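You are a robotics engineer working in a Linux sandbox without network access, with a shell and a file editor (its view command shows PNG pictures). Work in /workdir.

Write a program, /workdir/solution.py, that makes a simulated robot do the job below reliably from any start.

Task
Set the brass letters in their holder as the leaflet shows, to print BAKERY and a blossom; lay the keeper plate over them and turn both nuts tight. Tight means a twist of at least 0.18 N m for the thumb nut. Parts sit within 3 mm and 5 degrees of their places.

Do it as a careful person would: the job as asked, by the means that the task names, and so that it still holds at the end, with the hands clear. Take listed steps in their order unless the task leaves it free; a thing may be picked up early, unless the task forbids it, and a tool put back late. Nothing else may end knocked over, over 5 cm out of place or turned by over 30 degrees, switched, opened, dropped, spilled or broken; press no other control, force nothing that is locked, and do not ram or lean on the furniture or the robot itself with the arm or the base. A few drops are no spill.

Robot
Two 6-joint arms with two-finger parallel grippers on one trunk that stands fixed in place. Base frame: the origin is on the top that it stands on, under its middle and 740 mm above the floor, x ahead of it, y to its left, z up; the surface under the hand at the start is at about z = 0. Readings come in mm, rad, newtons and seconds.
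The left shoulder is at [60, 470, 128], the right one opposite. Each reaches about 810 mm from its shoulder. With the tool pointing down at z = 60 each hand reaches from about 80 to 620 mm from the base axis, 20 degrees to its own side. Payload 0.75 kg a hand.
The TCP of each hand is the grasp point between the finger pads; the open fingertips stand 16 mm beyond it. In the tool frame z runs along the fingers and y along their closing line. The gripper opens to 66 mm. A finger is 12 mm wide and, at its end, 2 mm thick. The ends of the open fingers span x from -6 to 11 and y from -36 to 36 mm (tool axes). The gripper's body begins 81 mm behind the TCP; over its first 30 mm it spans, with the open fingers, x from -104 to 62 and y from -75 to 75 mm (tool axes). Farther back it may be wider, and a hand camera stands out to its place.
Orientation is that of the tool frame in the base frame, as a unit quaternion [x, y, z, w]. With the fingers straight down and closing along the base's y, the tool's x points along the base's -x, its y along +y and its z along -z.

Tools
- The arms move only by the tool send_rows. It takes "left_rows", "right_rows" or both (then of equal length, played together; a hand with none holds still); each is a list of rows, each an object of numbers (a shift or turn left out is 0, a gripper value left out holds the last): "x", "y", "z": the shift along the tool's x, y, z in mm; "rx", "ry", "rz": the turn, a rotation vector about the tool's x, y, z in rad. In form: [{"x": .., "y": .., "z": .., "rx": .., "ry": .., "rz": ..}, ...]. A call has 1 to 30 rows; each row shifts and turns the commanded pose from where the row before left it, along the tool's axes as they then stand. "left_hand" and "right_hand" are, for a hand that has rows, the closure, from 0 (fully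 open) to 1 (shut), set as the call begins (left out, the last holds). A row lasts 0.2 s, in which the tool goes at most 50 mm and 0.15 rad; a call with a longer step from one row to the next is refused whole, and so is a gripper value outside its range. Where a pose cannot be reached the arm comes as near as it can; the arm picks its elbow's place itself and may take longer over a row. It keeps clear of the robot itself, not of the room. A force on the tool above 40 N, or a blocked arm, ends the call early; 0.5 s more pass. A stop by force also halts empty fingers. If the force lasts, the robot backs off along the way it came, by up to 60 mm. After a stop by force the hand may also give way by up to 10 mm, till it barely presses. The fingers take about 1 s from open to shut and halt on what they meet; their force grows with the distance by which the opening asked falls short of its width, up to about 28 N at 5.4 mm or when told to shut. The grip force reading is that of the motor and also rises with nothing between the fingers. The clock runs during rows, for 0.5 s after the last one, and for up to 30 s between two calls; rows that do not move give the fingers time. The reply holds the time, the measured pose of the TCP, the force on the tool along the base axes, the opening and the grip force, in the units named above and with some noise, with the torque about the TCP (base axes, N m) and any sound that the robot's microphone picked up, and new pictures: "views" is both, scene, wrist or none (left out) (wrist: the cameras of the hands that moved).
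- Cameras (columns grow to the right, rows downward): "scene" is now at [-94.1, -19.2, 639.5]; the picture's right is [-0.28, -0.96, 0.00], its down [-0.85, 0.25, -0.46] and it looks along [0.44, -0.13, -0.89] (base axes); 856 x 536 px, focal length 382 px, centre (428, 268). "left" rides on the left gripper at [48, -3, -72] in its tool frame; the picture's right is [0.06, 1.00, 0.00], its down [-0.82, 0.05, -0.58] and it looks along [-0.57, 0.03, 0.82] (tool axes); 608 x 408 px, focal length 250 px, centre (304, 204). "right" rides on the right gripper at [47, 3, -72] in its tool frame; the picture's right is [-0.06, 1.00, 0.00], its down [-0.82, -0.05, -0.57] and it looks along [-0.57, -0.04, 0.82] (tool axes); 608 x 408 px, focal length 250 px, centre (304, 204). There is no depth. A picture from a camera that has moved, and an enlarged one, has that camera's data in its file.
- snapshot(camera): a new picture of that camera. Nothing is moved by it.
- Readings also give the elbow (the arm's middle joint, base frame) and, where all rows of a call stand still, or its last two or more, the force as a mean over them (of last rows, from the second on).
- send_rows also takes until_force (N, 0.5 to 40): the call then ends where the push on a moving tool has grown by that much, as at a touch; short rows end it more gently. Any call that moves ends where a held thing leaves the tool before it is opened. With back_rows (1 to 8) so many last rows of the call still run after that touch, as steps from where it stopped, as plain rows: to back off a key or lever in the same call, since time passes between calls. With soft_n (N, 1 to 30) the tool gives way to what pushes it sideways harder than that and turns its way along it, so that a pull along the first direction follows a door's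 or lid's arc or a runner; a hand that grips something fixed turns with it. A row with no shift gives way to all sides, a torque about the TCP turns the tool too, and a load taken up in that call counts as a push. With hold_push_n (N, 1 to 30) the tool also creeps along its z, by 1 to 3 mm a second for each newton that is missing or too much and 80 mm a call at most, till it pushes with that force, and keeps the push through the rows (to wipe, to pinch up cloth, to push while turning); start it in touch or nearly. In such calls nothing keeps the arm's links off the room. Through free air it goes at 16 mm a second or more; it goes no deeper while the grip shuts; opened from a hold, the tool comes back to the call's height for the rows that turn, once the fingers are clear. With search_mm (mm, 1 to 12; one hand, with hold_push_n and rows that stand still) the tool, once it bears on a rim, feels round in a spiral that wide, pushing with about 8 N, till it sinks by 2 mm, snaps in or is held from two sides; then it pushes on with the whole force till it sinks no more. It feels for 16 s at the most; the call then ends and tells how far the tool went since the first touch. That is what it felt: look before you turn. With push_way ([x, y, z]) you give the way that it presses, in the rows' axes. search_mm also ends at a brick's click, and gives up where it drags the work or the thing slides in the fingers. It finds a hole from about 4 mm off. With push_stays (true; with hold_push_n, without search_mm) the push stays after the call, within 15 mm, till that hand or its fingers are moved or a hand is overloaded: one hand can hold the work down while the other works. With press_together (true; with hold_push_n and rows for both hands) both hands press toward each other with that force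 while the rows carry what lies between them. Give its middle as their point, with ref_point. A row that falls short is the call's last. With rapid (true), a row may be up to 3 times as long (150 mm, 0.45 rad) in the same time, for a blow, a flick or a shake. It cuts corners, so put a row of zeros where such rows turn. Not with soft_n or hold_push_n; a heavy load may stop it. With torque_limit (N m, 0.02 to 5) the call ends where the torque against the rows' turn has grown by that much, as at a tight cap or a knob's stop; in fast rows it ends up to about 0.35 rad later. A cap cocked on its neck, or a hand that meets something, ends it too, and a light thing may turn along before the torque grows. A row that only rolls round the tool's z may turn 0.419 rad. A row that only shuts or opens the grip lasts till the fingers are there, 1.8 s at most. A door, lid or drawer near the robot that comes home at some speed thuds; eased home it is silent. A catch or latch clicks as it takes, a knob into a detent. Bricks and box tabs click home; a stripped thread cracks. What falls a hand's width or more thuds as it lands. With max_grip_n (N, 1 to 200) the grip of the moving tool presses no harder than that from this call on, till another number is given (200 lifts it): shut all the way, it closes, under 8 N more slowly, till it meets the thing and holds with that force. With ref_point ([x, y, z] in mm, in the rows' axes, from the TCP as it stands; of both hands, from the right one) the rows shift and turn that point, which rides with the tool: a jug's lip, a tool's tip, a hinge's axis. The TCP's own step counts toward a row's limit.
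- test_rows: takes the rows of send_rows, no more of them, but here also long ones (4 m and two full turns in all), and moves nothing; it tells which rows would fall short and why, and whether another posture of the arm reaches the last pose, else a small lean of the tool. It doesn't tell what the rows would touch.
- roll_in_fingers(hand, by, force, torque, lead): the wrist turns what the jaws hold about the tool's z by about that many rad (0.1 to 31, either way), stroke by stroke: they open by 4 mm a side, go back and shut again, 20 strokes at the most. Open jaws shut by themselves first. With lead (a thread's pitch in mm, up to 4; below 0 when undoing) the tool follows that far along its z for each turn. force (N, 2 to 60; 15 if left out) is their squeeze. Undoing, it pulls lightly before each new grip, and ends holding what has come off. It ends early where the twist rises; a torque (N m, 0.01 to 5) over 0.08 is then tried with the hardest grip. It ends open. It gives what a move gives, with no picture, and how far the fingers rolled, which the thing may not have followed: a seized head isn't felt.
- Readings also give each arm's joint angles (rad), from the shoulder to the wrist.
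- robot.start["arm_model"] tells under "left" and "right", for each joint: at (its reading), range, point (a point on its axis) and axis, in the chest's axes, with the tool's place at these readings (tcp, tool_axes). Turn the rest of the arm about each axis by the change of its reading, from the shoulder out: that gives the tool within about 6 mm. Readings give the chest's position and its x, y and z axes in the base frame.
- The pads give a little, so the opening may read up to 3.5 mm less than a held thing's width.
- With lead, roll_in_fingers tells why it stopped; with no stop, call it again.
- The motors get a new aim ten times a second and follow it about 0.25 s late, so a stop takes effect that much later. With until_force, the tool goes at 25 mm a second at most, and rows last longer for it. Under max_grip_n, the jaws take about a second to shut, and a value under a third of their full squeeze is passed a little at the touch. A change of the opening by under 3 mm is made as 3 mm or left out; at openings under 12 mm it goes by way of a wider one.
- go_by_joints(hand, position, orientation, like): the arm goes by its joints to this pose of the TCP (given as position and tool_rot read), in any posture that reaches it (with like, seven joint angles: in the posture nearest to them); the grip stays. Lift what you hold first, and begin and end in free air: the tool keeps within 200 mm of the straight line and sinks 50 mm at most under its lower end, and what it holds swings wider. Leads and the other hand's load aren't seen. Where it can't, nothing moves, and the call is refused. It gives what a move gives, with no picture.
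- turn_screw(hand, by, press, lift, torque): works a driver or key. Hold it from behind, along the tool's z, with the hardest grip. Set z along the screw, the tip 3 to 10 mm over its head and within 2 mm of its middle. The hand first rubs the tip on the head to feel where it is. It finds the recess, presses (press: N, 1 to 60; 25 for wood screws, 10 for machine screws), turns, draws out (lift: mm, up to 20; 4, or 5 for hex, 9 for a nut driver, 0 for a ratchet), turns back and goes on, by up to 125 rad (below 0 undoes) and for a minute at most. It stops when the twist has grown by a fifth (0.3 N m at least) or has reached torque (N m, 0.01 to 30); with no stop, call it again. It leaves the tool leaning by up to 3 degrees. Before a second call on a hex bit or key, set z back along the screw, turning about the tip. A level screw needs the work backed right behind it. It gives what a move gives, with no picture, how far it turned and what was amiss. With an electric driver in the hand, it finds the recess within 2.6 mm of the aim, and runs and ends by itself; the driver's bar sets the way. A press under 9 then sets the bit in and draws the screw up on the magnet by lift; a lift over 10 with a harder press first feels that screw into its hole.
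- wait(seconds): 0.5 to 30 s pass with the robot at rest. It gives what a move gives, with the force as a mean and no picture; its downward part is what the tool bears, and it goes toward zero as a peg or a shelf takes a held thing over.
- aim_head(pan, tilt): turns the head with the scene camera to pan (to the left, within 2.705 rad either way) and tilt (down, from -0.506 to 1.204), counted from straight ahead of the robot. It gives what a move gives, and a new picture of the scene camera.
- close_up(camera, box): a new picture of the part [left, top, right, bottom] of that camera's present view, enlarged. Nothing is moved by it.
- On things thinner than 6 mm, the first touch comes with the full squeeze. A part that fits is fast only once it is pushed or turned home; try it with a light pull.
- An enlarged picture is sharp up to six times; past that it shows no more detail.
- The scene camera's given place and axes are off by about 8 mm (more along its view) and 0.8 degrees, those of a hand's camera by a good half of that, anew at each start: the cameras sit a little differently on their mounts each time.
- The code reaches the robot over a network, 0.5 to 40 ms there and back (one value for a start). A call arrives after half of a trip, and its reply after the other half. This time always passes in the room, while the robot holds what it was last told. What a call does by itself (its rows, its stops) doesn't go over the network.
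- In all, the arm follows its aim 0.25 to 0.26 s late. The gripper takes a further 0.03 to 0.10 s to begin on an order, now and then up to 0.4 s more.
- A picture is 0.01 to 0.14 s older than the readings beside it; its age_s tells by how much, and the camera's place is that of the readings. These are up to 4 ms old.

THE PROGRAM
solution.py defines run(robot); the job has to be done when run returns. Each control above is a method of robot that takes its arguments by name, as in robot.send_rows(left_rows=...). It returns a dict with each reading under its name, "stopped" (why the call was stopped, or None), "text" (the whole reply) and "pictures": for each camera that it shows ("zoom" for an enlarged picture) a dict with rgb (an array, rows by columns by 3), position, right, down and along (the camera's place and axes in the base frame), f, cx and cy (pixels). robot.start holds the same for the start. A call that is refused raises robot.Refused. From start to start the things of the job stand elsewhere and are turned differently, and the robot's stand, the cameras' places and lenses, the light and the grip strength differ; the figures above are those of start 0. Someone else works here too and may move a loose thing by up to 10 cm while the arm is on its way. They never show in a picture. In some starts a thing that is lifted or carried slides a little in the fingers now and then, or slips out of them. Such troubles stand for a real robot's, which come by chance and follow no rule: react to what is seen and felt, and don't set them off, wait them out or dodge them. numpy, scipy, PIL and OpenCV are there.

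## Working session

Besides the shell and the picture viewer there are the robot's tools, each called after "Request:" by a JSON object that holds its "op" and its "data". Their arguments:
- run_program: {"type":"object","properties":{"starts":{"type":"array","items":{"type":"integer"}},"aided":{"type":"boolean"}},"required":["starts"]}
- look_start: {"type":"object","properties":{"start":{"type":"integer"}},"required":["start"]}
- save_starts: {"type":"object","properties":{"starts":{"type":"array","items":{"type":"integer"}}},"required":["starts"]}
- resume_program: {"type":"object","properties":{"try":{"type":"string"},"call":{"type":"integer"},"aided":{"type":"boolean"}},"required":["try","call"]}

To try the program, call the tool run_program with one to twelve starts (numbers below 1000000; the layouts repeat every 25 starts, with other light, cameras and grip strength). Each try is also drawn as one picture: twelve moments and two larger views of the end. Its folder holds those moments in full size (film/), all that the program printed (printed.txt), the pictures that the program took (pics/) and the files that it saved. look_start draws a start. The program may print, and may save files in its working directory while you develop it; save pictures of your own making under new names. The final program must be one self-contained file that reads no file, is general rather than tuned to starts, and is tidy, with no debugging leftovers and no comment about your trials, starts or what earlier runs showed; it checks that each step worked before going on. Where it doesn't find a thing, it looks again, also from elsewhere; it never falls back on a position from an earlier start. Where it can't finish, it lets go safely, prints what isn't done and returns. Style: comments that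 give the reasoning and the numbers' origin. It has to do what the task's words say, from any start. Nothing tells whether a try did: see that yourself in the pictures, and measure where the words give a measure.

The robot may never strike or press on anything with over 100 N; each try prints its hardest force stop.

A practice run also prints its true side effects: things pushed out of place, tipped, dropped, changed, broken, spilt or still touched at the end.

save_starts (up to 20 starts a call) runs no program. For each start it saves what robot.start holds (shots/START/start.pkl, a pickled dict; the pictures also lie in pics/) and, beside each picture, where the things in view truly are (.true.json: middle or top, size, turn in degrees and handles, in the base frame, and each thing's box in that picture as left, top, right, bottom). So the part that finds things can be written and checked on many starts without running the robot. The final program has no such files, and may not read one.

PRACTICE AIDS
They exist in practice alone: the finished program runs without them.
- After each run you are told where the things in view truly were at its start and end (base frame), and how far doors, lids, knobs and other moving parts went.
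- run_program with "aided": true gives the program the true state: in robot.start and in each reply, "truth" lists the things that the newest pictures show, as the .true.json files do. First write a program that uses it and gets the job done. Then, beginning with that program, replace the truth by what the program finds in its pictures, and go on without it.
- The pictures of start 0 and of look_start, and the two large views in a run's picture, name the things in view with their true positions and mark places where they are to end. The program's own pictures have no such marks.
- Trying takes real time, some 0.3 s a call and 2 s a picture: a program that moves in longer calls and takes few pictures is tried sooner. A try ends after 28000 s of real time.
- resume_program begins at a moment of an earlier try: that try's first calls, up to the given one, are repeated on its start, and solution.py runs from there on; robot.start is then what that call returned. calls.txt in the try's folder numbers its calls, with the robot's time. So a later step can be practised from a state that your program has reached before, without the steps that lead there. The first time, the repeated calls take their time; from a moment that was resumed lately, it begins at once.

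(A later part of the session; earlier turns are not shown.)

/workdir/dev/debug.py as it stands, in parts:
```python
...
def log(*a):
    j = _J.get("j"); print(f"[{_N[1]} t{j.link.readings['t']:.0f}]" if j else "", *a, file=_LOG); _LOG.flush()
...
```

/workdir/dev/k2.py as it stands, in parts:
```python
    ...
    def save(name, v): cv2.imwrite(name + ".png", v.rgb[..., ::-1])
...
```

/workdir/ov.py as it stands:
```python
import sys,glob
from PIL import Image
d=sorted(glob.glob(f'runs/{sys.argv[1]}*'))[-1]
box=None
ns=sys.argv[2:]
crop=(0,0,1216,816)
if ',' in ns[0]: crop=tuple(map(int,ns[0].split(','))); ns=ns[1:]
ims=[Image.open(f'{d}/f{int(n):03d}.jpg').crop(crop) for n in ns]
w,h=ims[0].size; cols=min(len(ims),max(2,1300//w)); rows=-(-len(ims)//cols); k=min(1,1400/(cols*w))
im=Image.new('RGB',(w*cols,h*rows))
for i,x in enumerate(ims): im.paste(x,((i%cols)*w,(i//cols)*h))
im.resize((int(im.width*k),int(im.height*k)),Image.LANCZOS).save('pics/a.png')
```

```bash
cd /workdir && awk '/PICK right nut/{c++} c>=3' runs/022_start15/log.txt | sed -n '/^\[755 /,$p' | grep "roll [0-9]\|torque\|NUT\|TROUBLE\|level\|SURVEY\|opening 0" | sed 's/SURVEY.*nuts/nuts/; s/h.*tilt.*bias/bias/' | cut -c1-130 | sed -n 1,75p; awk '/PICK right nut/{c++} c>=1' runs/022_start5/log.txt | grep "torque [0-9-]\|NUT\|roll [0-9].*True" | awk '{ if ($3=="torque") printf "%s ", $4; else print $0}' | cut -c1-200
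```

```text
[757 t1207]   level [112.9  40.3  30.3] bias [ 0.7  1.1 -0. ]
[759 t1209]   level [113.   40.4  29.9] bias [ 0.8  1.2 -0. ]
[761 t1212]  opening 0.0 -> 24.1
[762 t1219]   roll 4.00 False [111.   40.1  49.5] M[-10.   7.  11.]
[766 t1224]   level [112.5  39.9  29.4] bias [ 0.8  0.8 -0. ]
[767 t1226]  opening 0.0 -> 24.8
[768 t1231]   roll 4.00 False [111.   40.4  47.6] M[2. 2. 9.]
[772 t1237]   level [112.2  40.6  29.2] bias [ 0.8  0.7 -0. ]
[777 t1244]   level [112.1  40.2  29.7] bias [ 0.5  0.7 -0. ]
[779 t1246]   level [112.2  40.4  29.4] bias [ 0.6  0.9 -0. ]
[781 t1249]  opening 0.0 -> 24.4
[782 t1253]   roll 4.00 False [110.1  41.   47.7] M[-11.   5.   5.]
[786 t1258]   level [111.7  40.   29.2] bias [ 0.7  0.8 -0. ]
[791 t1265]   level [112.1  39.7  30.2] bias [ 0.6  1.2 -0. ]
[793 t1267]   level [112.1  39.9  29.5] bias [ 0.8  1.  -0. ]
[795 t1270]  opening 0.0 -> 24.8
[796 t1276]   roll 3.99 False [110.4  40.5  47.9] M[-11.   2.  10.]
[800 t1281]   level [112.1  39.9  29.3] bias [ 0.8  1.  -0. ]
[805 t1288]   level [112.1  39.5  30.1] bias [ 0.6  1.1 -0. ]
[807 t1290]   level [112.1  39.7  29.6] bias [ 0.6  1.1 -0. ]
[809 t1294]  opening 0.0 -> 24.4
[810 t1298]   roll 3.99 False [110.4  40.9  47.5] M[ 5. -2.  8.]
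[814 t1304]   level [112.   40.8  29.3] bias [ 0.9  0.7 -0. ]
[819 t1311]   level [112.1  40.3  30.1] bias [ 0.6  0.9 -0. ]
[821 t1313]   level [111.8  40.5  29.6] bias [ 0.7  0.9 -0. ]
[823 t1316]  opening 0.0 -> 24.8
[824 t1322]   roll 4.00 False [111.3  40.7  47.6] M[-11.   0.  12.]
[828 t1328]   level [112.7  40.9  29.2] bias [ 0.6  0.8 -0. ]
[833 t1335]   level [112.9  40.3  30.1] bias [ 0.3  0.9 -0. ]
[835 t1337]   level [112.6  40.8  29.5] bias [ 0.5  1.  -0. ]
[837 t1340]  opening 0.0 -> 24.4
[838 t1344]   roll 4.00 False [110.3  40.9  47.9] M[-13.   9.   9.]
[842 t1350]   level [111.9  40.4  29. ] bias [ 0.7  0.8 -0. ]
[847 t1357]   level [112.6  40.5  30.1] bias [ 0.9  1.2 -0. ]
[849 t1359]   level [112.7  40.4  29.9] bias [ 0.8  1.3 -0. ]
[851 t1361]   level [112.3  40.6  29.7] bias [ 0.7  1.2 -0. ]
[853 t1364]  opening 0.0 -> 24.4
[854 t1370]   roll 4.00 False [111.6  39.7  49.7] M[ 4. -2.  8.]
[858 t1376]   level [112.5  40.4  29.4] bias [ 0.7  1.1 -0. ]
[863 t1382]   level [112.1  39.7  30.1] bias [ 0.6  1.1 -0. ]
[865 t1384]   level [112.3  39.7  29.7] bias [ 0.6  1.2 -0. ]
[867 t1387]  opening 0.0 -> 24.4
[868 t1392]   roll 4.00 False [110.3  40.6  47. ] M[-4.  5.  8.]
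[872 t1397]   level [112.1  40.1  29.2] bias [ 0.8  0.7 -0. ]
[877 t1404]   level [112.1  39.8  29.8] bias [ 0.6  0.9 -0. ]
[879 t1406]   level [112.1  39.8  29.6] bias [ 0.7  0.9 -0. ]
[881 t1410]  opening 0.0 -> 24.4
[882 t1414]   roll 4.00 False [110.5  40.4  48.6] M[-9.  3.  8.]
[886 t1420]   level [112.   40.2  29.4] bias [ 0.6  0.7 -0. ]
[891 t1426]   level [112.3  39.7  29.9] bias [ 0.4  0.8 -0. ]
[893 t1428]   level [112.2  39.8  29.9] bias [ 0.7  1.  -0. ]
[895 t1431]  opening 0.0 -> 24.8
[896 t1436]   roll 4.00 False [110.2  40.1  47.4] M[16. -4. 12.]
[900 t1441]   level [111.9  40.2  29. ] bias [ 0.7  0.8 -0. ]
[905 t1448]   level [112.4  40.3  30. ] bias [ 0.5  1.1 -0. ]
[907 t1450]   level [112.5  40.4  29.7] bias [ 0.6  1.  -0. ]
[908 t1451] TROUBLE the nut doesn't get tight
[916 t1464] nuts [array([102.7,  -0. ,   6.9]), array([-102.6,    0. ,    5.9])] leaflet [ 345.  -112.5    0. ] h-96.0 tilt[0. 0.]
[921 t1478]   level [112.5  40.5  30.1] bias [ 0.6  1.  -0. ]
[923 t1480]   level [112.7  40.5  29.6] bias [ 0.7  1.1 -0. ]
[925 t1483]  opening 0.0 -> 24.1
[926 t1488]   roll 4.00 False [110.1  40.9  47.6] M[-8.  3.  7.]
[930 t1494]   level [111.9  39.9  29.4] bias [ 0.9  1.  -0. ]
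[935 t1500]   level [112.2  39.6  30.3] bias [ 0.7  1.2 -0. ]
[937 t1502]   level [112.4  40.   29.7] bias [ 0.8  1.2 -0. ]
[939 t1506]  opening 0.0 -> 24.8
[940 t1511]   roll 4.00 False [110.4  40.3  48. ] M[-5. -2.  4.]
[944 t1517]   level [111.9  39.9  29.3] bias [ 0.8  0.9 -0. ]
[949 t1524]   level [112.2  39.9  30.2] bias [ 0.7  1.1 -0. ]
[951 t1526]   level [112.   39.7  29.5] bias [ 0.7  0.9 -0. ]
[953 t1529]  opening 0.0 -> 24.1
[954 t1534]   roll 4.00 False [110.2  40.7  46.8] M[9. 7. 7.]
[958 t1540]   level [112.   39.9  29.3] bias [ 0.8  0.8 -0. ]
[963 t1547]   level [111.9  39.7  30. ] bias [ 0.7  1.  -0. ]
[965 t1549]   level [112.1  39.9  29.6] bias [ 0.6  1.  -0. ]
[579 t912]   roll 5.39 True [ 108.2 -211.3   48.6] M[ -8.  -4. -25.]
0.06 0.21 0.20 0.19 0.17 0.20 0.18 0.15 0.17 0.13 0.14 0.15 0.09 [636 t968] NUT twist 0.14
[638 t970]   roll 5.13 True [ 110.1 -209.6   48.3] M[  7.  -8. -19.]
0.06 0.24 0.22 0.20 0.22 0.22 0.22 0.20 0.18 0.19 0.21 0.14 0.18 [695 t1025] NUT twist 0.18
[697 t1029]   roll 5.14 True [ 123.3 -213.2   49.3] M[-7. -3. -5.]
0.05 0.16 0.25 0.21 0.26 0.21 0.25 0.21 0.23 0.18 0.16 0.15 0.17 [762 t1093] NUT twist 0.21
[764 t1096]   roll 5.13 True [ 108.4 -210.8   47.2] M[ -4.   0. -18.]
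0.12 0.23 0.28 0.29 0.28 0.26 0.27 0.28 0.28 0.27 0.27 0.27 0.23 [821 t1150] NUT twist 0.17
[823 t1157]   roll 5.14 True [ 111.3 -225.1   47.5] M[ 4. -3. -4.]
0.06 0.27 0.30 0.28 0.28 0.28 0.26 0.27 0.33 0.25 0.25 0.25 0.26 [890 t1224] NUT twist 0.27
[1204 t1682]   roll 1.90 True [107.8  -6.1  47. ] M[ -4.   0. -36.]
0.08 0.24 0.22 0.23 0.28 0.21 0.22 0.20 0.19 0.19 0.20 0.18 0.13 [1261 t1736] NUT twist 0.20
[1263 t1739]   roll 1.64 True [105.1  -7.4  46.9] M[  2.  -2. -24.]
0.08 0.26 0.26 0.27 0.10 0.24 0.13 0.13 0.14 0.15 0.13 0.17 0.17 [1320 t1793] NUT twist 0.19
[1322 t1797]   roll 1.63 True [93.4 -6.6 46.8] M[-6. -1. -7.]
0.09 0.24 0.25 0.27 0.26 0.26 0.26 0.15 0.09 0.21 0.15 0.17 0.15 [1387 t1862] NUT twist 0.18
[1389 t1867]   roll 1.63 True [95.6  3.2 47.8] M[-7.  0. -2.]
0.07 0.23 0.27 0.26 0.30 0.27 0.30 0.25 0.25 0.23 0.19 0.21 0.21 [1454 t1932] NUT twist 0.23
```

```bash
cd /workdir && sed -n '/^\[640 /,/^\[671 /p' runs/022_start15/log.txt | grep -v "loose\|seated\|grip" | sed 's/SURVEY.*nuts/nuts/' | cut -c1-150; echo; sed -n '/^\[462 /,/^\[473 /p' runs/022_start15/log.txt | grep "settle\|move\|roll\|start_nut"| cut -c1-150; echo;  sed -n '/^\[495 /,/^\[507 /p' runs/022_start3/log.txt | grep "settle\|move\|roll\|start_nut"| cut -c1-150; ls runs/022_start15/film
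```

```text
[640 t1010]  move right [110.    4.4  81.4] err [-3.7 -2.  -6.2] r[-1.1  0.2  0.7] F[ 1.2  5.7 -0.3]
[641 t1012]  settle right [110.    4.4  71.4] err [-2.  -0.9  0.9] r[-0.3  0.  -0.3] lead [-0.6 -1.5 -3.5] F[ 0.8 -0.4  1.2]
[643 t1012]   search sight_holder s0.31 d [0.7 4.7 0. ] r[-0.  0.  3.]
[643 t1012]   fit138 sight_holder q0.95 d [ 0.1 -0.1  1.2] r[-0.8 -0.1 -0.2]
[643 t1012]   level [114.9 -60.9  22.1] h-87.4 tilt[-0.  0.] bias [1.  0.1 0. ] load [-62.7  -3.7  30.8] r[ 0.5 -0.1 -2.9]
[644 t1014]  settle right [110.1  60.5  64.6] err [-1.4  0.5 -0.5] r[-0.2  0.1  0. ] lead [ 0.9 -2.  -3. ] F[ 0.5 -0.3  0.6]
[645 t1014]   fit140 sight_holder q0.90 d [ 0.1  2.9 -0.7] r[ 0. -0. -0.]
[645 t1014]   level [117.8 -60.9  21.4] h-87.5 tilt[-0. -0.] bias [1.  0.1 0. ] load [-120.3   -3.6   22.8] r[-0.1 -0.2 -2.5]
[646 t1014]   search start_nut s0.55 d [ 3.6  0.6 -0. ] r[-0. -0.  0.]
[646 t1014]   fit141 start_nut q0.31 d [ 0.2 -0.1 -0. ] r[0.  0.  0.4]
[647 t1017]  settle right [113.7  39.8  59.4] err [-0.2 -0.8 -2. ] r[-0.3 -0.1 -0.2] lead [ 0.3 -1.  -1.2] F[ 0.4 -2.4  1.1]
[648 t1019]  settle right [113.7  39.8  59.4] err [-1.1  0.1  0.4] r[ 0.3 -0.1 -0.2] lead [ 1.3 -1.7 -2.9] F[0.5 0.3 2.2]
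[649 t1021]  settle right [113.7  39.8  59.4] err [-0.8  0.   0.5] r[0.2 0.2 0. ] lead [ 1.3 -1.6 -3.1] F[0.  0.7 2. ]
[650 t1023]  settle right [113.7  39.8  59.4] err [-0.5 -0.2 -1.8] r[0. 0. 0.] lead [ 1.4 -1.4 -0.7] F[ 0.4 -0.9  0.5]
[651 t1024]  move right [113.7  39.8  50.4] err [-1.6  0.3  2.6] r[0.2 0.  0.2] F[-0.1  1.3  1.7]
[652 t1028]   roll 2.76 False [111.8  40.5  49.8] M[19.  1.  5.]
[653 t1030]  opening 38.1 -> 38.1
[654 t1031]  move right [111.4  38.5  94.9] err [ -0.4  -5.2 -15.5] r[-1.9  0.2  0. ] F[-0.7  0.2 -3.3]
[655 t1033]  opening 52.1 -> 52.2
[656 t1034]  move right [110.8  33.3 127.5] err [ -0.3  -3.1 -16.3] r[-1.9  0.3  0.2] F[-0.1  0.9 -3. ]
[657 t1040]  move right [ 270. -470.  220.] err [ 3.2  2.  -5.6] r[0.8 1.1 0.5] F[-2.9  0.  -3.1]
[662 t1041] nuts [array([102.7,  -0. ,   6.8]), array([-102.6,    0. ,    4.2])] leaflet [ 345.  -112.5    0. ] h-96.0 tilt[0. 0.]
[664 t1052]  move right [108.7  42.9  81.7] err [ -1.1  -2.1 -11.2] r[-1.4  0.1  0.8] F[ 0.7 10.1 -0.8]
[665 t1054]  opening 40.0 -> 40.3
[666 t1056]  settle right [108.7  42.9  76.7] err [1.  0.2 2.4] r[ 0.3  0.1 -0. ] lead [ 0.4 -1.6 -3.1] F[ 0.8 -0.3  2.1]
[667 t1056]   search sight s0.63 d [ 3.3 -0.7  0. ] r[ 0.  0. -0.]
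[667 t1056]   fit142 sight q0.88 d [ 0.9 -0.1  4.7] r[ 0.2 -0.3 -0. ]
[667 t1056]   level [113.6  40.3  29.9] h-18.7 tilt[ 0. -0.] bias [ 0.9  0.5 -0. ]
[668 t1058]  settle right [112.2  40.7  61.4] err [0.5 0.7 1.3] r[-0.1 -0.2 -0.1] lead [-0.1 -2.3 -4.4] F[0.8 0.5 2.6]
[669 t1058]   fit143 sight q0.90 d [ 0.1 -0.3 -0.2] r[ 0.3 -0.3  0. ]
[669 t1058]   level [113.4  39.9  29.7] h-18.7 tilt[ 0. -0.] bias [ 0.7  0.9 -0. ]
[670 t1059]  move right [112.   40.4  49.2] err [-0.3 -1.2  0.1] r[-0.2  0.2  0.1] F[0.7 0.7 2. ]
[671 t1061]  opening 0.0 -> 24.1

[462 t731]  move right [ 109.5 -143.3   81.9] err [-1.1  0.1 -2.1] r[-0.8  0.2  0.7] F[0.8 2.9 0.7]
[463 t733]  settle right [ 109.5 -143.3   71.9] err [ 0.5 -0.   0.7] r[-0.   0.2  0.2] lead [-0.1 -1.6 -1.6] F[1.1 0.7 2.1]
[466 t735]  settle right [ 112.7 -144.    65.3] err [-0.5  0.2 -0.5] r[-0.2 -0.2 -0.1] lead [ 0.4 -1.8 -1.1] F[-0.1  0.9  2.7]
[468 t735]   search start_nut s0.25 d [ 2.6 -2.6 -0. ] r[0. 0. 0.]
[469 t737]  settle right [ 112.6 -161.2   59.8] err [ 0.4  0.1 -0.2] r[0.1 0.1 0.1] lead [-0.3 -1.8 -1.2] F[0.4 1.3 1.8]
[470 t738]  move right [ 112.6 -161.2   50.8] err [0.8 1.8 4.7] r[ 0.6 -0.5  0.4] F[ 1.1 -1.3 10.3]
[471 t742]   roll 2.82 False [ 116.  -163.2   53.6] M[-12.  -5.  17.]
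[473 t745]  move right [ 111.9 -161.5   95.6] err [ -1.4  -5.5 -10.4] r[-1.8  0.   0.2] F[ 1.1  0.9 -3.7]

[495 t758]  settle right [ 165.  -198.1   65.4] err [1.1 1.3 1.1] r[ 0.6  0.1 -0.4] lead [-3.7 -2.8 -3.2] F[0.4 0.9 1.9]
[497 t758]   search start_nut s0.28 d [ 2.2 -2.6  0. ] r[-0. -0. -0.]
[498 t760]  settle right [ 164.6 -215.4   60. ] err [-0.3  5.4  5.7] r[ 1.3 -0.2  0.3] lead [-2.9 -7.5 -8.4] F[-1.4  1.7 13.4]
[499 t762]  settle right [ 164.6 -215.4   60. ] err [2.  0.6 0.2] r[-0.1 -0.1 -0. ] lead [-5.1 -4.5 -4.8] F[ 1.  -0.8  8.6]
[500 t764]  settle right [ 164.6 -215.4   60. ] err [ 1.3 -0.6  0.2] r[ 0.  -0.2 -0.2] lead [-4.9 -3.4 -4.9] F[1.8 2.2 7.1]
[501 t766]  settle right [ 164.6 -215.4   60. ] err [ 1.  -0.8  0.1] r[-0.3 -0.1 -0.3] lead [-5.2 -3.7 -5.4] F[0.9 0.7 8.6]
[502 t768]  settle right [ 164.6 -215.4   60. ] err [-0.5 -1.  -0.6] r[-0.4  0.2 -0. ] lead [-4.1 -3.8 -5.3] F[-0.2 -1.3 11.9]
[503 t770]  settle right [ 164.6 -215.4   60. ] err [-0.9 -0.6 -0.9] r[-0.2  0.3 -0. ] lead [-4.  -3.2 -4.2] F[-0.2  2.3  4.6]
[504 t772]  settle right [ 164.6 -215.4   60. ] err [ 0.  -0.  -1.2] r[-0.2  0.2 -0.2] lead [-4.6 -3.5 -3.8] F[1.4 0.9 6. ]
[505 t773]  move right [ 164.6 -215.4   51. ] err [1.4 1.8 5.5] r[ 0.6 -0.5  0.7] F[ 2.8 -0.2 16.8]
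[506 t777]   roll 3.03 False [ 164.4 -216.3   52.1] M[-2. -6.  8.]
00_0s.png
01_101s.png
02_258s.png
03_534s.png
04_744s.png
05_1040s.png
06_1464s.png
07_1801s.png
08_2105s.png
09_2557s.png
10_3033s.png
11_3613s.png
```

```bash
cd /workdir && python3 ov.py 022_start15 141 143 104 110; grep -n "fit1[01][0-9] " runs/022_start15/log.txt | cut -c1-70 | sed -n 1,20p
```

```text
527:[402 t630]   fit100 check_grip q0.94 d [ 0.1 -0.   0.1] r[-0.2  0.
530:[402 t630]   fit101 sight_holder q0.88 d [1.3 0.  0.7] r[-0.3 -0.5
533:[404 t633]   fit102 check_grip q0.95 d [-0. -0. -0.] r[-0. -0. -0.
535:[404 t633]   fit103 sight_holder q0.93 d [-0.3 -0.1 -0.5] r[0.  0.
538:[405 t633]   fit104 start_nut q1.00 d [ 0.1 -0.1 -0. ] r[ 0.  -0. 
555:[422 t666]   fit105 sight q0.88 d [ 1.7 -0.2  4.1] r[-0.  -0.3 -0.
558:[424 t668]   fit106 sight q0.92 d [-0.3  0.4 -0.1] r[-0.1 -0.5 -0.
561:[426 t670]   fit107 sight q0.92 d [ 0.3 -0.  -0.1] r[ 0.1 -0.1  0.
566:[430 t674]   fit108 check_grip q1.00 d [ 0.  -0.1  0.1] r[-0.2 -0.
589:[455 t721]   fit109 sight q0.86 d [1.6 0.2 3.4] r[-0.  -0.1  0. ]
592:[457 t723]   fit110 sight q0.91 d [ 0.3  0.2 -0.2] r[ 0.1 -0.1  0.
597:[461 t727]   fit111 check_grip q0.90 d [-0.3  0.2 -0.4] r[ 0.   0.
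601:[465 t733]   fit112 check_grip q0.90 d [-0.2 -0.1  0.1] r[-0.1  0.
604:[465 t733]   fit113 sight_holder q0.87 d [2.1 0.1 1.5] r[-0.1  0. 
607:[467 t735]   fit114 check_grip q0.95 d [-0.1 -0.  -0.1] r[-0.1 -0.
609:[467 t735]   fit115 sight_holder q0.86 d [-0.  -0.2 -0.5] r[0.  0.
627:[487 t771]   fit116 sight q0.88 d [0.8 0.1 2.4] r[ 0.1 -0.  -0. ]
630:[489 t773]   fit117 sight q0.81 d [-0.1  0.  -0.5] r[ 0.1 -0.1 -0.
637:[496 t788]   fit118 sight q0.84 d [ 0.   0.  -0.6] r[0.2 0.  0. ]
643:[502 t804]   fit119 sight q0.87 d [-1.3 -0.4  0.2] r[-0.1 -0.1  0.
```

View /workdir/pics/a.png

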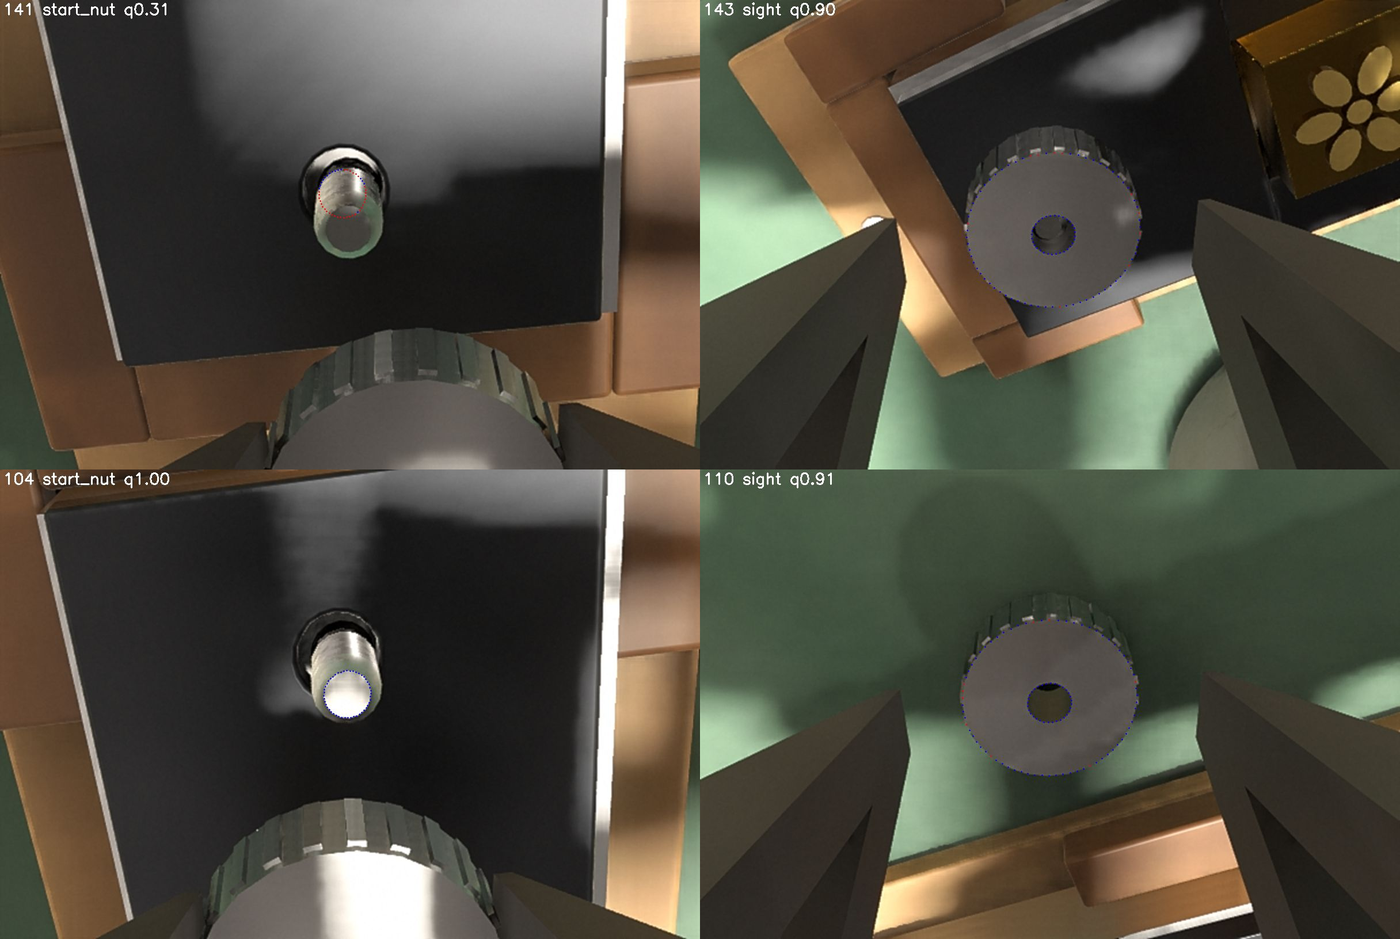

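```bash
cd /workdir && for s in 3 15; do awk '/PICK right keeper/{c++} c>=1' runs/022_start$s/log.txt | grep "PICK\|start_nut\|SURVEY\|TROUBLE\|roll [0-9]\|thud" | sed 's/SURVEY.*cov/cov/; s/leaflet.*//; s/tilt.*//' | cut -c1-120 | head -24; echo; done; grep -n "fit1[0-9][0-9] " runs/022_start3/log.txt | grep "^[0-9]*:\[4[5-9]" | cut -c1-60
```

```text
[374 t590] PICK right keeper [278.8 -20.8  14. ] h-74.0 
[408 t634] cov True nuts [] 
[408 t634] PICK right nut [ 245.4 -207.1    0. ] h-75.4 
[425 t656]   search start_nut s0.64 d [ 0. -1.  0.] r[ 0. -0. -0.]
[425 t656]   fit107 start_nut q0.35 d [-0.1  0.2  0. ] r[-0.   0.   0.1]
[428 t664]   roll 3.03 False [ 169.8 -212.7   54.7] M[-6. -5. 14.]
[436 t676] cov True nuts [] 
[436 t676] PICK left nut [241.  178.5   0. ] h-163.5 
[469 t714] cov True nuts [] 
[469 t714] TROUBLE the E is not in sight
[480 t726] cov True nuts [] 
[480 t726] PICK right nut [ 86.7 -78.4   0. ] h165.0 
[497 t758]   search start_nut s0.28 d [ 2.2 -2.6  0. ] r[-0. -0. -0.]
[506 t777]   reply send_rows {'torque_limit': 0.3} | right joints allow a turn about the tool's z of: [0.349, -5.585] he
[506 t777]   roll 3.03 False [ 164.4 -216.3   52.1] M[-2. -6.  8.]
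[521 t791] cov True nuts [array([102.7,  -0. ,  12.1])] 
[531 t825]   roll 5.40 False [ 163.7 -216.1   52.5] M[ -8. -18.  10.]
[537 t841]   roll 5.39 False [ 164.  -218.6   51.2] M[ -1. -18.   8.]
[551 t866]   roll 5.40 False [ 163.7 -217.4   51.3] M[  0. -21.  13.]
[565 t891]   roll 5.41 False [ 163.6 -216.5   50.4] M[ -5. -26.  10.]
[571 t908]   roll 5.39 False [ 163.6 -217.4   48.9] M[  8. -18.  11.]
[577 t924]   roll 5.40 False [ 163.6 -217.6   48. ] M[  9. -25.  12.]
[591 t950]   roll 5.41 False [ 163.5 -216.8   47.9] M[ -6. -18.  14.]
[597 t959]   roll 5.39 True [ 162.3 -217.1   46.7] M[-11.  -7. -19.]

[340 t534] PICK right keeper [254.7 -46.2  14. ] h-88.6 
[371 t578] cov True nuts [] 
[371 t578] PICK right nut [ -31.2 -332.4    0. ] h-77.5 
[380 t596] TROUBLE the right arm was stopped: stopped in row 4 (right hand): the held thing left the tool; the commanded
[388 t606] cov True nuts [] 
[388 t606] PICK right nut [ -41.3 -334.1    0. ] h-104.9 
[405 t633]   search start_nut s0.93 d [1.  0.4 0. ] r[-0.  0.  0.]
[405 t633]   fit104 start_nut q1.00 d [ 0.1 -0.1 -0. ] r[ 0.  -0.  -0.4]
[408 t640]   roll 2.82 False [ 117.4 -165.7   52.3] M[-4.  8. 10.]
[418 t653] cov True nuts [] 
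[418 t653] PICK left nut [322.7 153.1   0. ] h-164.7 
[450 t707] cov True nuts [] 
[450 t707] PICK right nut [176.4 -47.6   0. ] h-14.5 
[468 t735]   search start_nut s0.25 d [ 2.6 -2.6 -0. ] r[0. 0. 0.]
[471 t742]   roll 2.82 False [ 116.  -163.2   53.6] M[-12.  -5.  17.]
[482 t754] cov True nuts [array([102.7,  -0. ,  12.7])] 
[492 t782]   roll 5.40 False [ 112.1 -163.1   55. ] M[ 0. -6. 11.]
[498 t798]   roll 5.39 False [ 111.8 -164.7   51.9] M[ 1.  3. 11.]
[504 t814]   roll 5.38 False [ 111.6 -164.5   50.9] M[-12.   2.   8.]
[518 t837]   roll 5.40 False [ 111.9 -164.7   50.6] M[ 3. -3. 11.]
[532 t861]   roll 5.40 False [ 112.  -164.6   50. ] M[  8. -10.  10.]
[538 t877]   roll 5.39 False [ 111.7 -164.9   48.3] M[-12.  -2.  13.]
[554 t904]   roll 5.40 False [ 111.5 -163.9   48.6] M[-8.  8. 15.]
[560 t914]   roll 5.39 True [ 111.  -164.4   47.6] M[ -6.  -4. -31.]

610:[484 t743]   fit111 sight q0.90 d [1.4 0.  2.7] r[-0.1 -
613:[486 t745]   fit112 sight q0.90 d [ 0.3  0.2 -0.5] r[-0.
618:[490 t749]   fit113 check_grip q0.98 d [ 0.1 -0.1  0. ] 
622:[494 t756]   fit114 check_grip q0.93 d [-0.2  0.  -0.2] 
625:[494 t756]   fit115 sight_holder q0.87 d [0.4 0.2 0.5] r
628:[496 t758]   fit116 check_grip q0.98 d [ 0.1  0.  -0. ] 
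630:[496 t758]   fit117 sight_holder q0.83 d [ 0.2 -0.  -0.4
```

```bash
cd /workdir && sed -n '/^\[400 /,/^\[412 /p' runs/022_start15/log.txt | cut -c1-170; echo; sed -n '/^\[420 /,/^\[431 /p' runs/022_start3/log.txt | grep -v "grip"| cut -c1-170; ls runs/022_start3/pics | grep "^4[2-3]\|^46" | grep png | tr '\n' ' '; ls runs/022_start15/pics | grep "^41" | grep png | tr '\n' ' '
```

```text
[400 t630]  settle right [ 109.7 -143.1   71. ] err [ 0.3 -0.1 -0.8] r[-0.3  0.6 -0.7] lead [ 2.  -2.3 -2.5] F[-0.3  0.4  3.1]
[402 t630]   fit100 check_grip q0.94 d [ 0.1 -0.   0.1] r[-0.2  0.   0. ]
[402 t630]   grip [  2.3   0.2 -18.7] r[ 0.2 -0.1 -0.2] w24.4
[402 t630]   search sight_holder s0.79 d [-0.  -2.7 -0. ] r[-0.  0.  3.]
[402 t630]   fit101 sight_holder q0.88 d [1.3 0.  0.7] r[-0.3 -0.5  0.1]
[402 t630]   level [107.4 -60.5  22.4] h-86.9 tilt[-0.  0.] bias [ 0.8  0.6 -0. ] load [85.  -2.1 29. ] r[-0.5  0.3 -3.8]
[403 t633]  settle right [ 112.8 -143.7   64.3] err [ 1.6  0.3 -1.1] r[ 0.1 -0.  -0.2] lead [ 0.4 -2.6 -1.5] F[0.2 1.4 1.3]
[404 t633]   fit102 check_grip q0.95 d [-0. -0. -0.] r[-0. -0. -0.]
[404 t633]   grip [  2.3   0.2 -18.8] r[ 0.2 -0.1 -0.2] w24.4
[404 t633]   fit103 sight_holder q0.93 d [-0.3 -0.1 -0.5] r[0.  0.2 0.1]
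[404 t633]   level [107.3 -60.2  21.7] h-86.8 tilt[ 0. -0.] bias [ 0.6  0.6 -0. ] load [85.7  2.5 22.7] r[-0.  -0.1 -3.3]
[405 t633]   search start_nut s0.93 d [1.  0.4 0. ] r[-0.  0.  0.]
[405 t633]   fit104 start_nut q1.00 d [ 0.1 -0.1 -0. ] r[ 0.  -0.  -0.4]
[406 t635]  settle right [ 113.2 -161.5   58.6] err [-0.1  0.2 -1. ] r[-0.1  0.  -0.3] lead [ 1.3 -2.7 -1. ] F[0.5 0.9 2.6]
[407 t636]  move right [ 113.2 -161.5   49.6] err [0.4 2.2 5. ] r[ 0.7 -0.4  0.6] F[ 0.6 -0.3 12.5]
[408 t640]   roll 2.82 False [ 117.4 -165.7   52.3] M[-4.  8. 10.]
[409 t642]  opening 38.1 -> 38.1
[410 t644]  move right [ 114.3 -163.1   95.2] err [-0.1 -6.3 -8.9] r[-1.4  0.   0.3] F[ 0.6  0.  -3. ]
[411 t646]  opening 52.1 -> 52.2
[412 t647]  move right [ 113.9 -169.   132.7] err [ 0.1 -4.8 -9.3] r[-1.6 -0.1  0.3] F[-0.3  0.6 -3.4]

[420 t654]  settle right [ 159.9 -193.8   72.3] err [-0.5  0.3 -0.8] r[-0.2 -0.3  0.2] lead [-2.8 -2.1 -1.8] F[0.2 0.6 1. ]
[422 t654]   search sight_holder s0.78 d [1.3 0.  0. ] r[-0. -0.  3.]
[422 t654]   fit104 sight_holder q0.88 d [ 1.8 -0.   1.2] r[ 0.2 -0.   0.1]
[422 t654]   level [ 159.8 -112.6   22.2] h-86.9 tilt[-0. -0.] bias [2.  1.3 0. ] load [82.2 -4.9 29.2] r[-0.2 -0.  -2.9]
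[423 t656]  settle right [ 165.3 -196.6   65.4] err [0.7 0.2 0.9] r[-0.   0.2 -0.4] lead [-3.5 -2.3 -2.8] F[0.9 1.3 1.3]
[424 t656]   fit106 sight_holder q0.88 d [ 0.3 -0.5 -0.3] r[-0.   0.   0.1]
[424 t656]   level [ 159.4 -112.9   21.8] h-86.8 tilt[0. 0.] bias [2.  1.3 0. ] load [85.2  1.8 24.3] r[-0.3 -0.2 -3.6]
[425 t656]   search start_nut s0.64 d [ 0. -1.  0.] r[ 0. -0. -0.]
[425 t656]   fit107 start_nut q0.35 d [-0.1  0.2  0. ] r[-0.   0.   0.1]
[426 t658]  settle right [ 164.2 -213.9   60.1] err [0.3 0.2 0.4] r[ 0.1 -0.3  0. ] lead [-3.4 -2.4 -2.7] F[1.1 0.4 2. ]
[427 t660]  move right [ 164.2 -213.9   51.1] err [0.2 1.2 5.2] r[ 0.3 -0.1  0.7] F[-1.8 -2.8 15.3]
[428 t664]   roll 3.03 False [ 169.8 -212.7   54.7] M[-6. -5. 14.]
[429 t666]  opening 38.2 -> 38.4
[430 t667]  move right [ 165.5 -213.7   95.5] err [-2.6 -5.4 -9. ] r[-1.7  0.7  0.3] F[-0.1 -0.6 -3.6]
[431 t669]  opening 52.1 -> 52.1
421_zoom.png 425_zoom.png 428_zoom.png 429_zoom.png 431_zoom.png 432_zoom.png 434_zoom.png 435_zoom.png 439_zoom.png 460_zoom.png 463_zoom.png 464_zoom.png 466_zoom.png 467_zoom.png 412_zoom.png 414_zoom.png 
```

```bash
cd /workdir && cat > dev/strip.py <<'E'
import sys,glob
from PIL import Image
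# strip.py run_start l,t,r,b name...
d=sys.argv[1]; crop=tuple(map(int,sys.argv[2].split(',')))
ims=[Image.open(f'runs/{d}/pics/{n}.png' if '/' not in n else f'runs/{n}.png').convert('RGB').crop(crop) for n in sys.argv[3:]]
w,h=ims[0].size; cols=min(len(ims),max(1,1500//w)); rows=-(-len(ims)//cols)
im=Image.new('RGB',(w*cols,h*rows))
for i,x in enumerate(ims): im.paste(x,((i%cols)*w,(i//cols)*h))
im.save('pics/a.png')
E
ls runs/022_start3/pics | grep "png" | awk -F_ '$1>=420 && $1<=475' | tr '\n' ' '; python3 dev/strip.py 022_start3 100,170,800,370 429_zoom 464_zoom 022_start15/pics/412_zoom 022_start15/pics/414_zoom; ls runs/022_start15/pics | grep "png" | awk -F_ '$1>=395 && $1<=420' | tr '\n' ' '
```

```text
421_zoom.png 425_zoom.png 428_zoom.png 429_zoom.png 431_zoom.png 432_zoom.png 434_zoom.png 435_zoom.png 439_zoom.png 440_zoom.png 448_scene.png 449_zoom.png 450_zoom.png 454_zoom.png 456_zoom.png 460_zoom.png 463_zoom.png 464_zoom.png 466_zoom.png 467_zoom.png 398_zoom.png 399_zoom.png 406_scene.png 407_zoom.png 408_zoom.png 412_zoom.png 414_zoom.png 
```

View /workdir/pics/a.png

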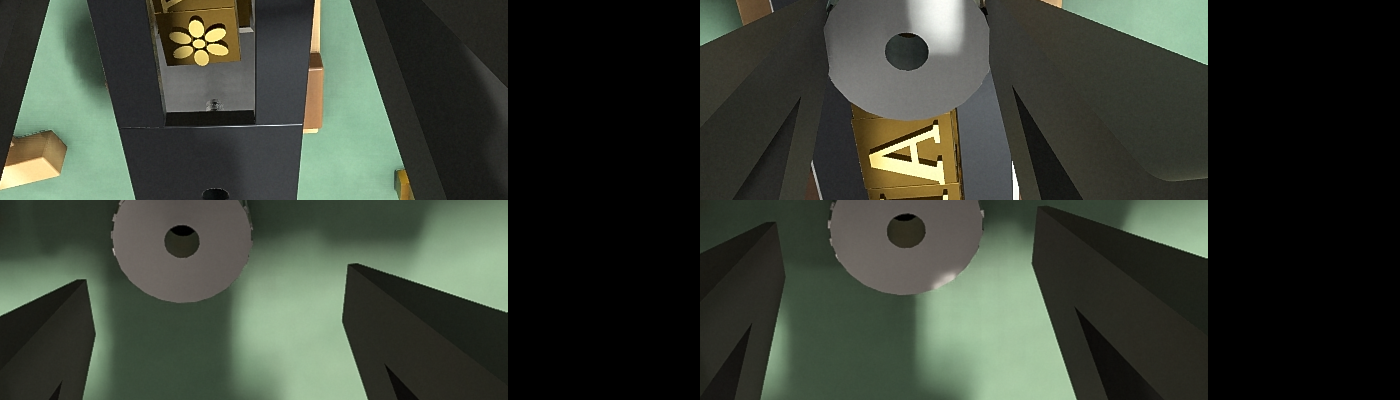

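```bash
cd /workdir && cat > dev/sv.py <<'E'
import sys,glob,re
from PIL import Image
# sv.py run_start:call ...  -> the holder zoom of the survey that ended at that call
def names(d,call,k=2):
    sv=[int(m.group(1)) for m in re.finditer(r'^\[(\d+) t\d+\] SURVEY',open(f'runs/{d}/log.txt').read(),re.M)]
    i=min(range(len(sv)),key=lambda i:abs(sv[i]-call))
    fs=sorted(glob.glob(f'runs/{d}/pics/*.png'),key=lambda f:int(f.split('/')[-1].split('_')[0]))
    sc=[j for j,f in enumerate(fs) if f.endswith('scene.png')][1:]
    return fs[sc[i]+k]
if __name__=='__main__':
    full='-f' in sys.argv
    A=[a.split(':') for a in sys.argv[1:] if ':' in a]
    ims=[Image.open(names(a[0],int(a[1]),0 if full else 2)).convert('RGB') for a in A]
    if not full: ims=[i.crop((78,148,778,388)) for i in ims]
    w,h=ims[0].size; cols=min(len(ims),2); rows=-(-len(ims)//cols)
    im=Image.new('RGB',(w*cols,h*rows))
    for i,x in enumerate(ims): im.paste(x,((i%cols)*w,(i//cols)*h))
    im.save('pics/a.png')
E
python3 dev/sv.py 022_start3:436 022_start3:469 022_start3:521 022_start15:418 022_start15:482 022_start15:662
```

```text
(no output)
```

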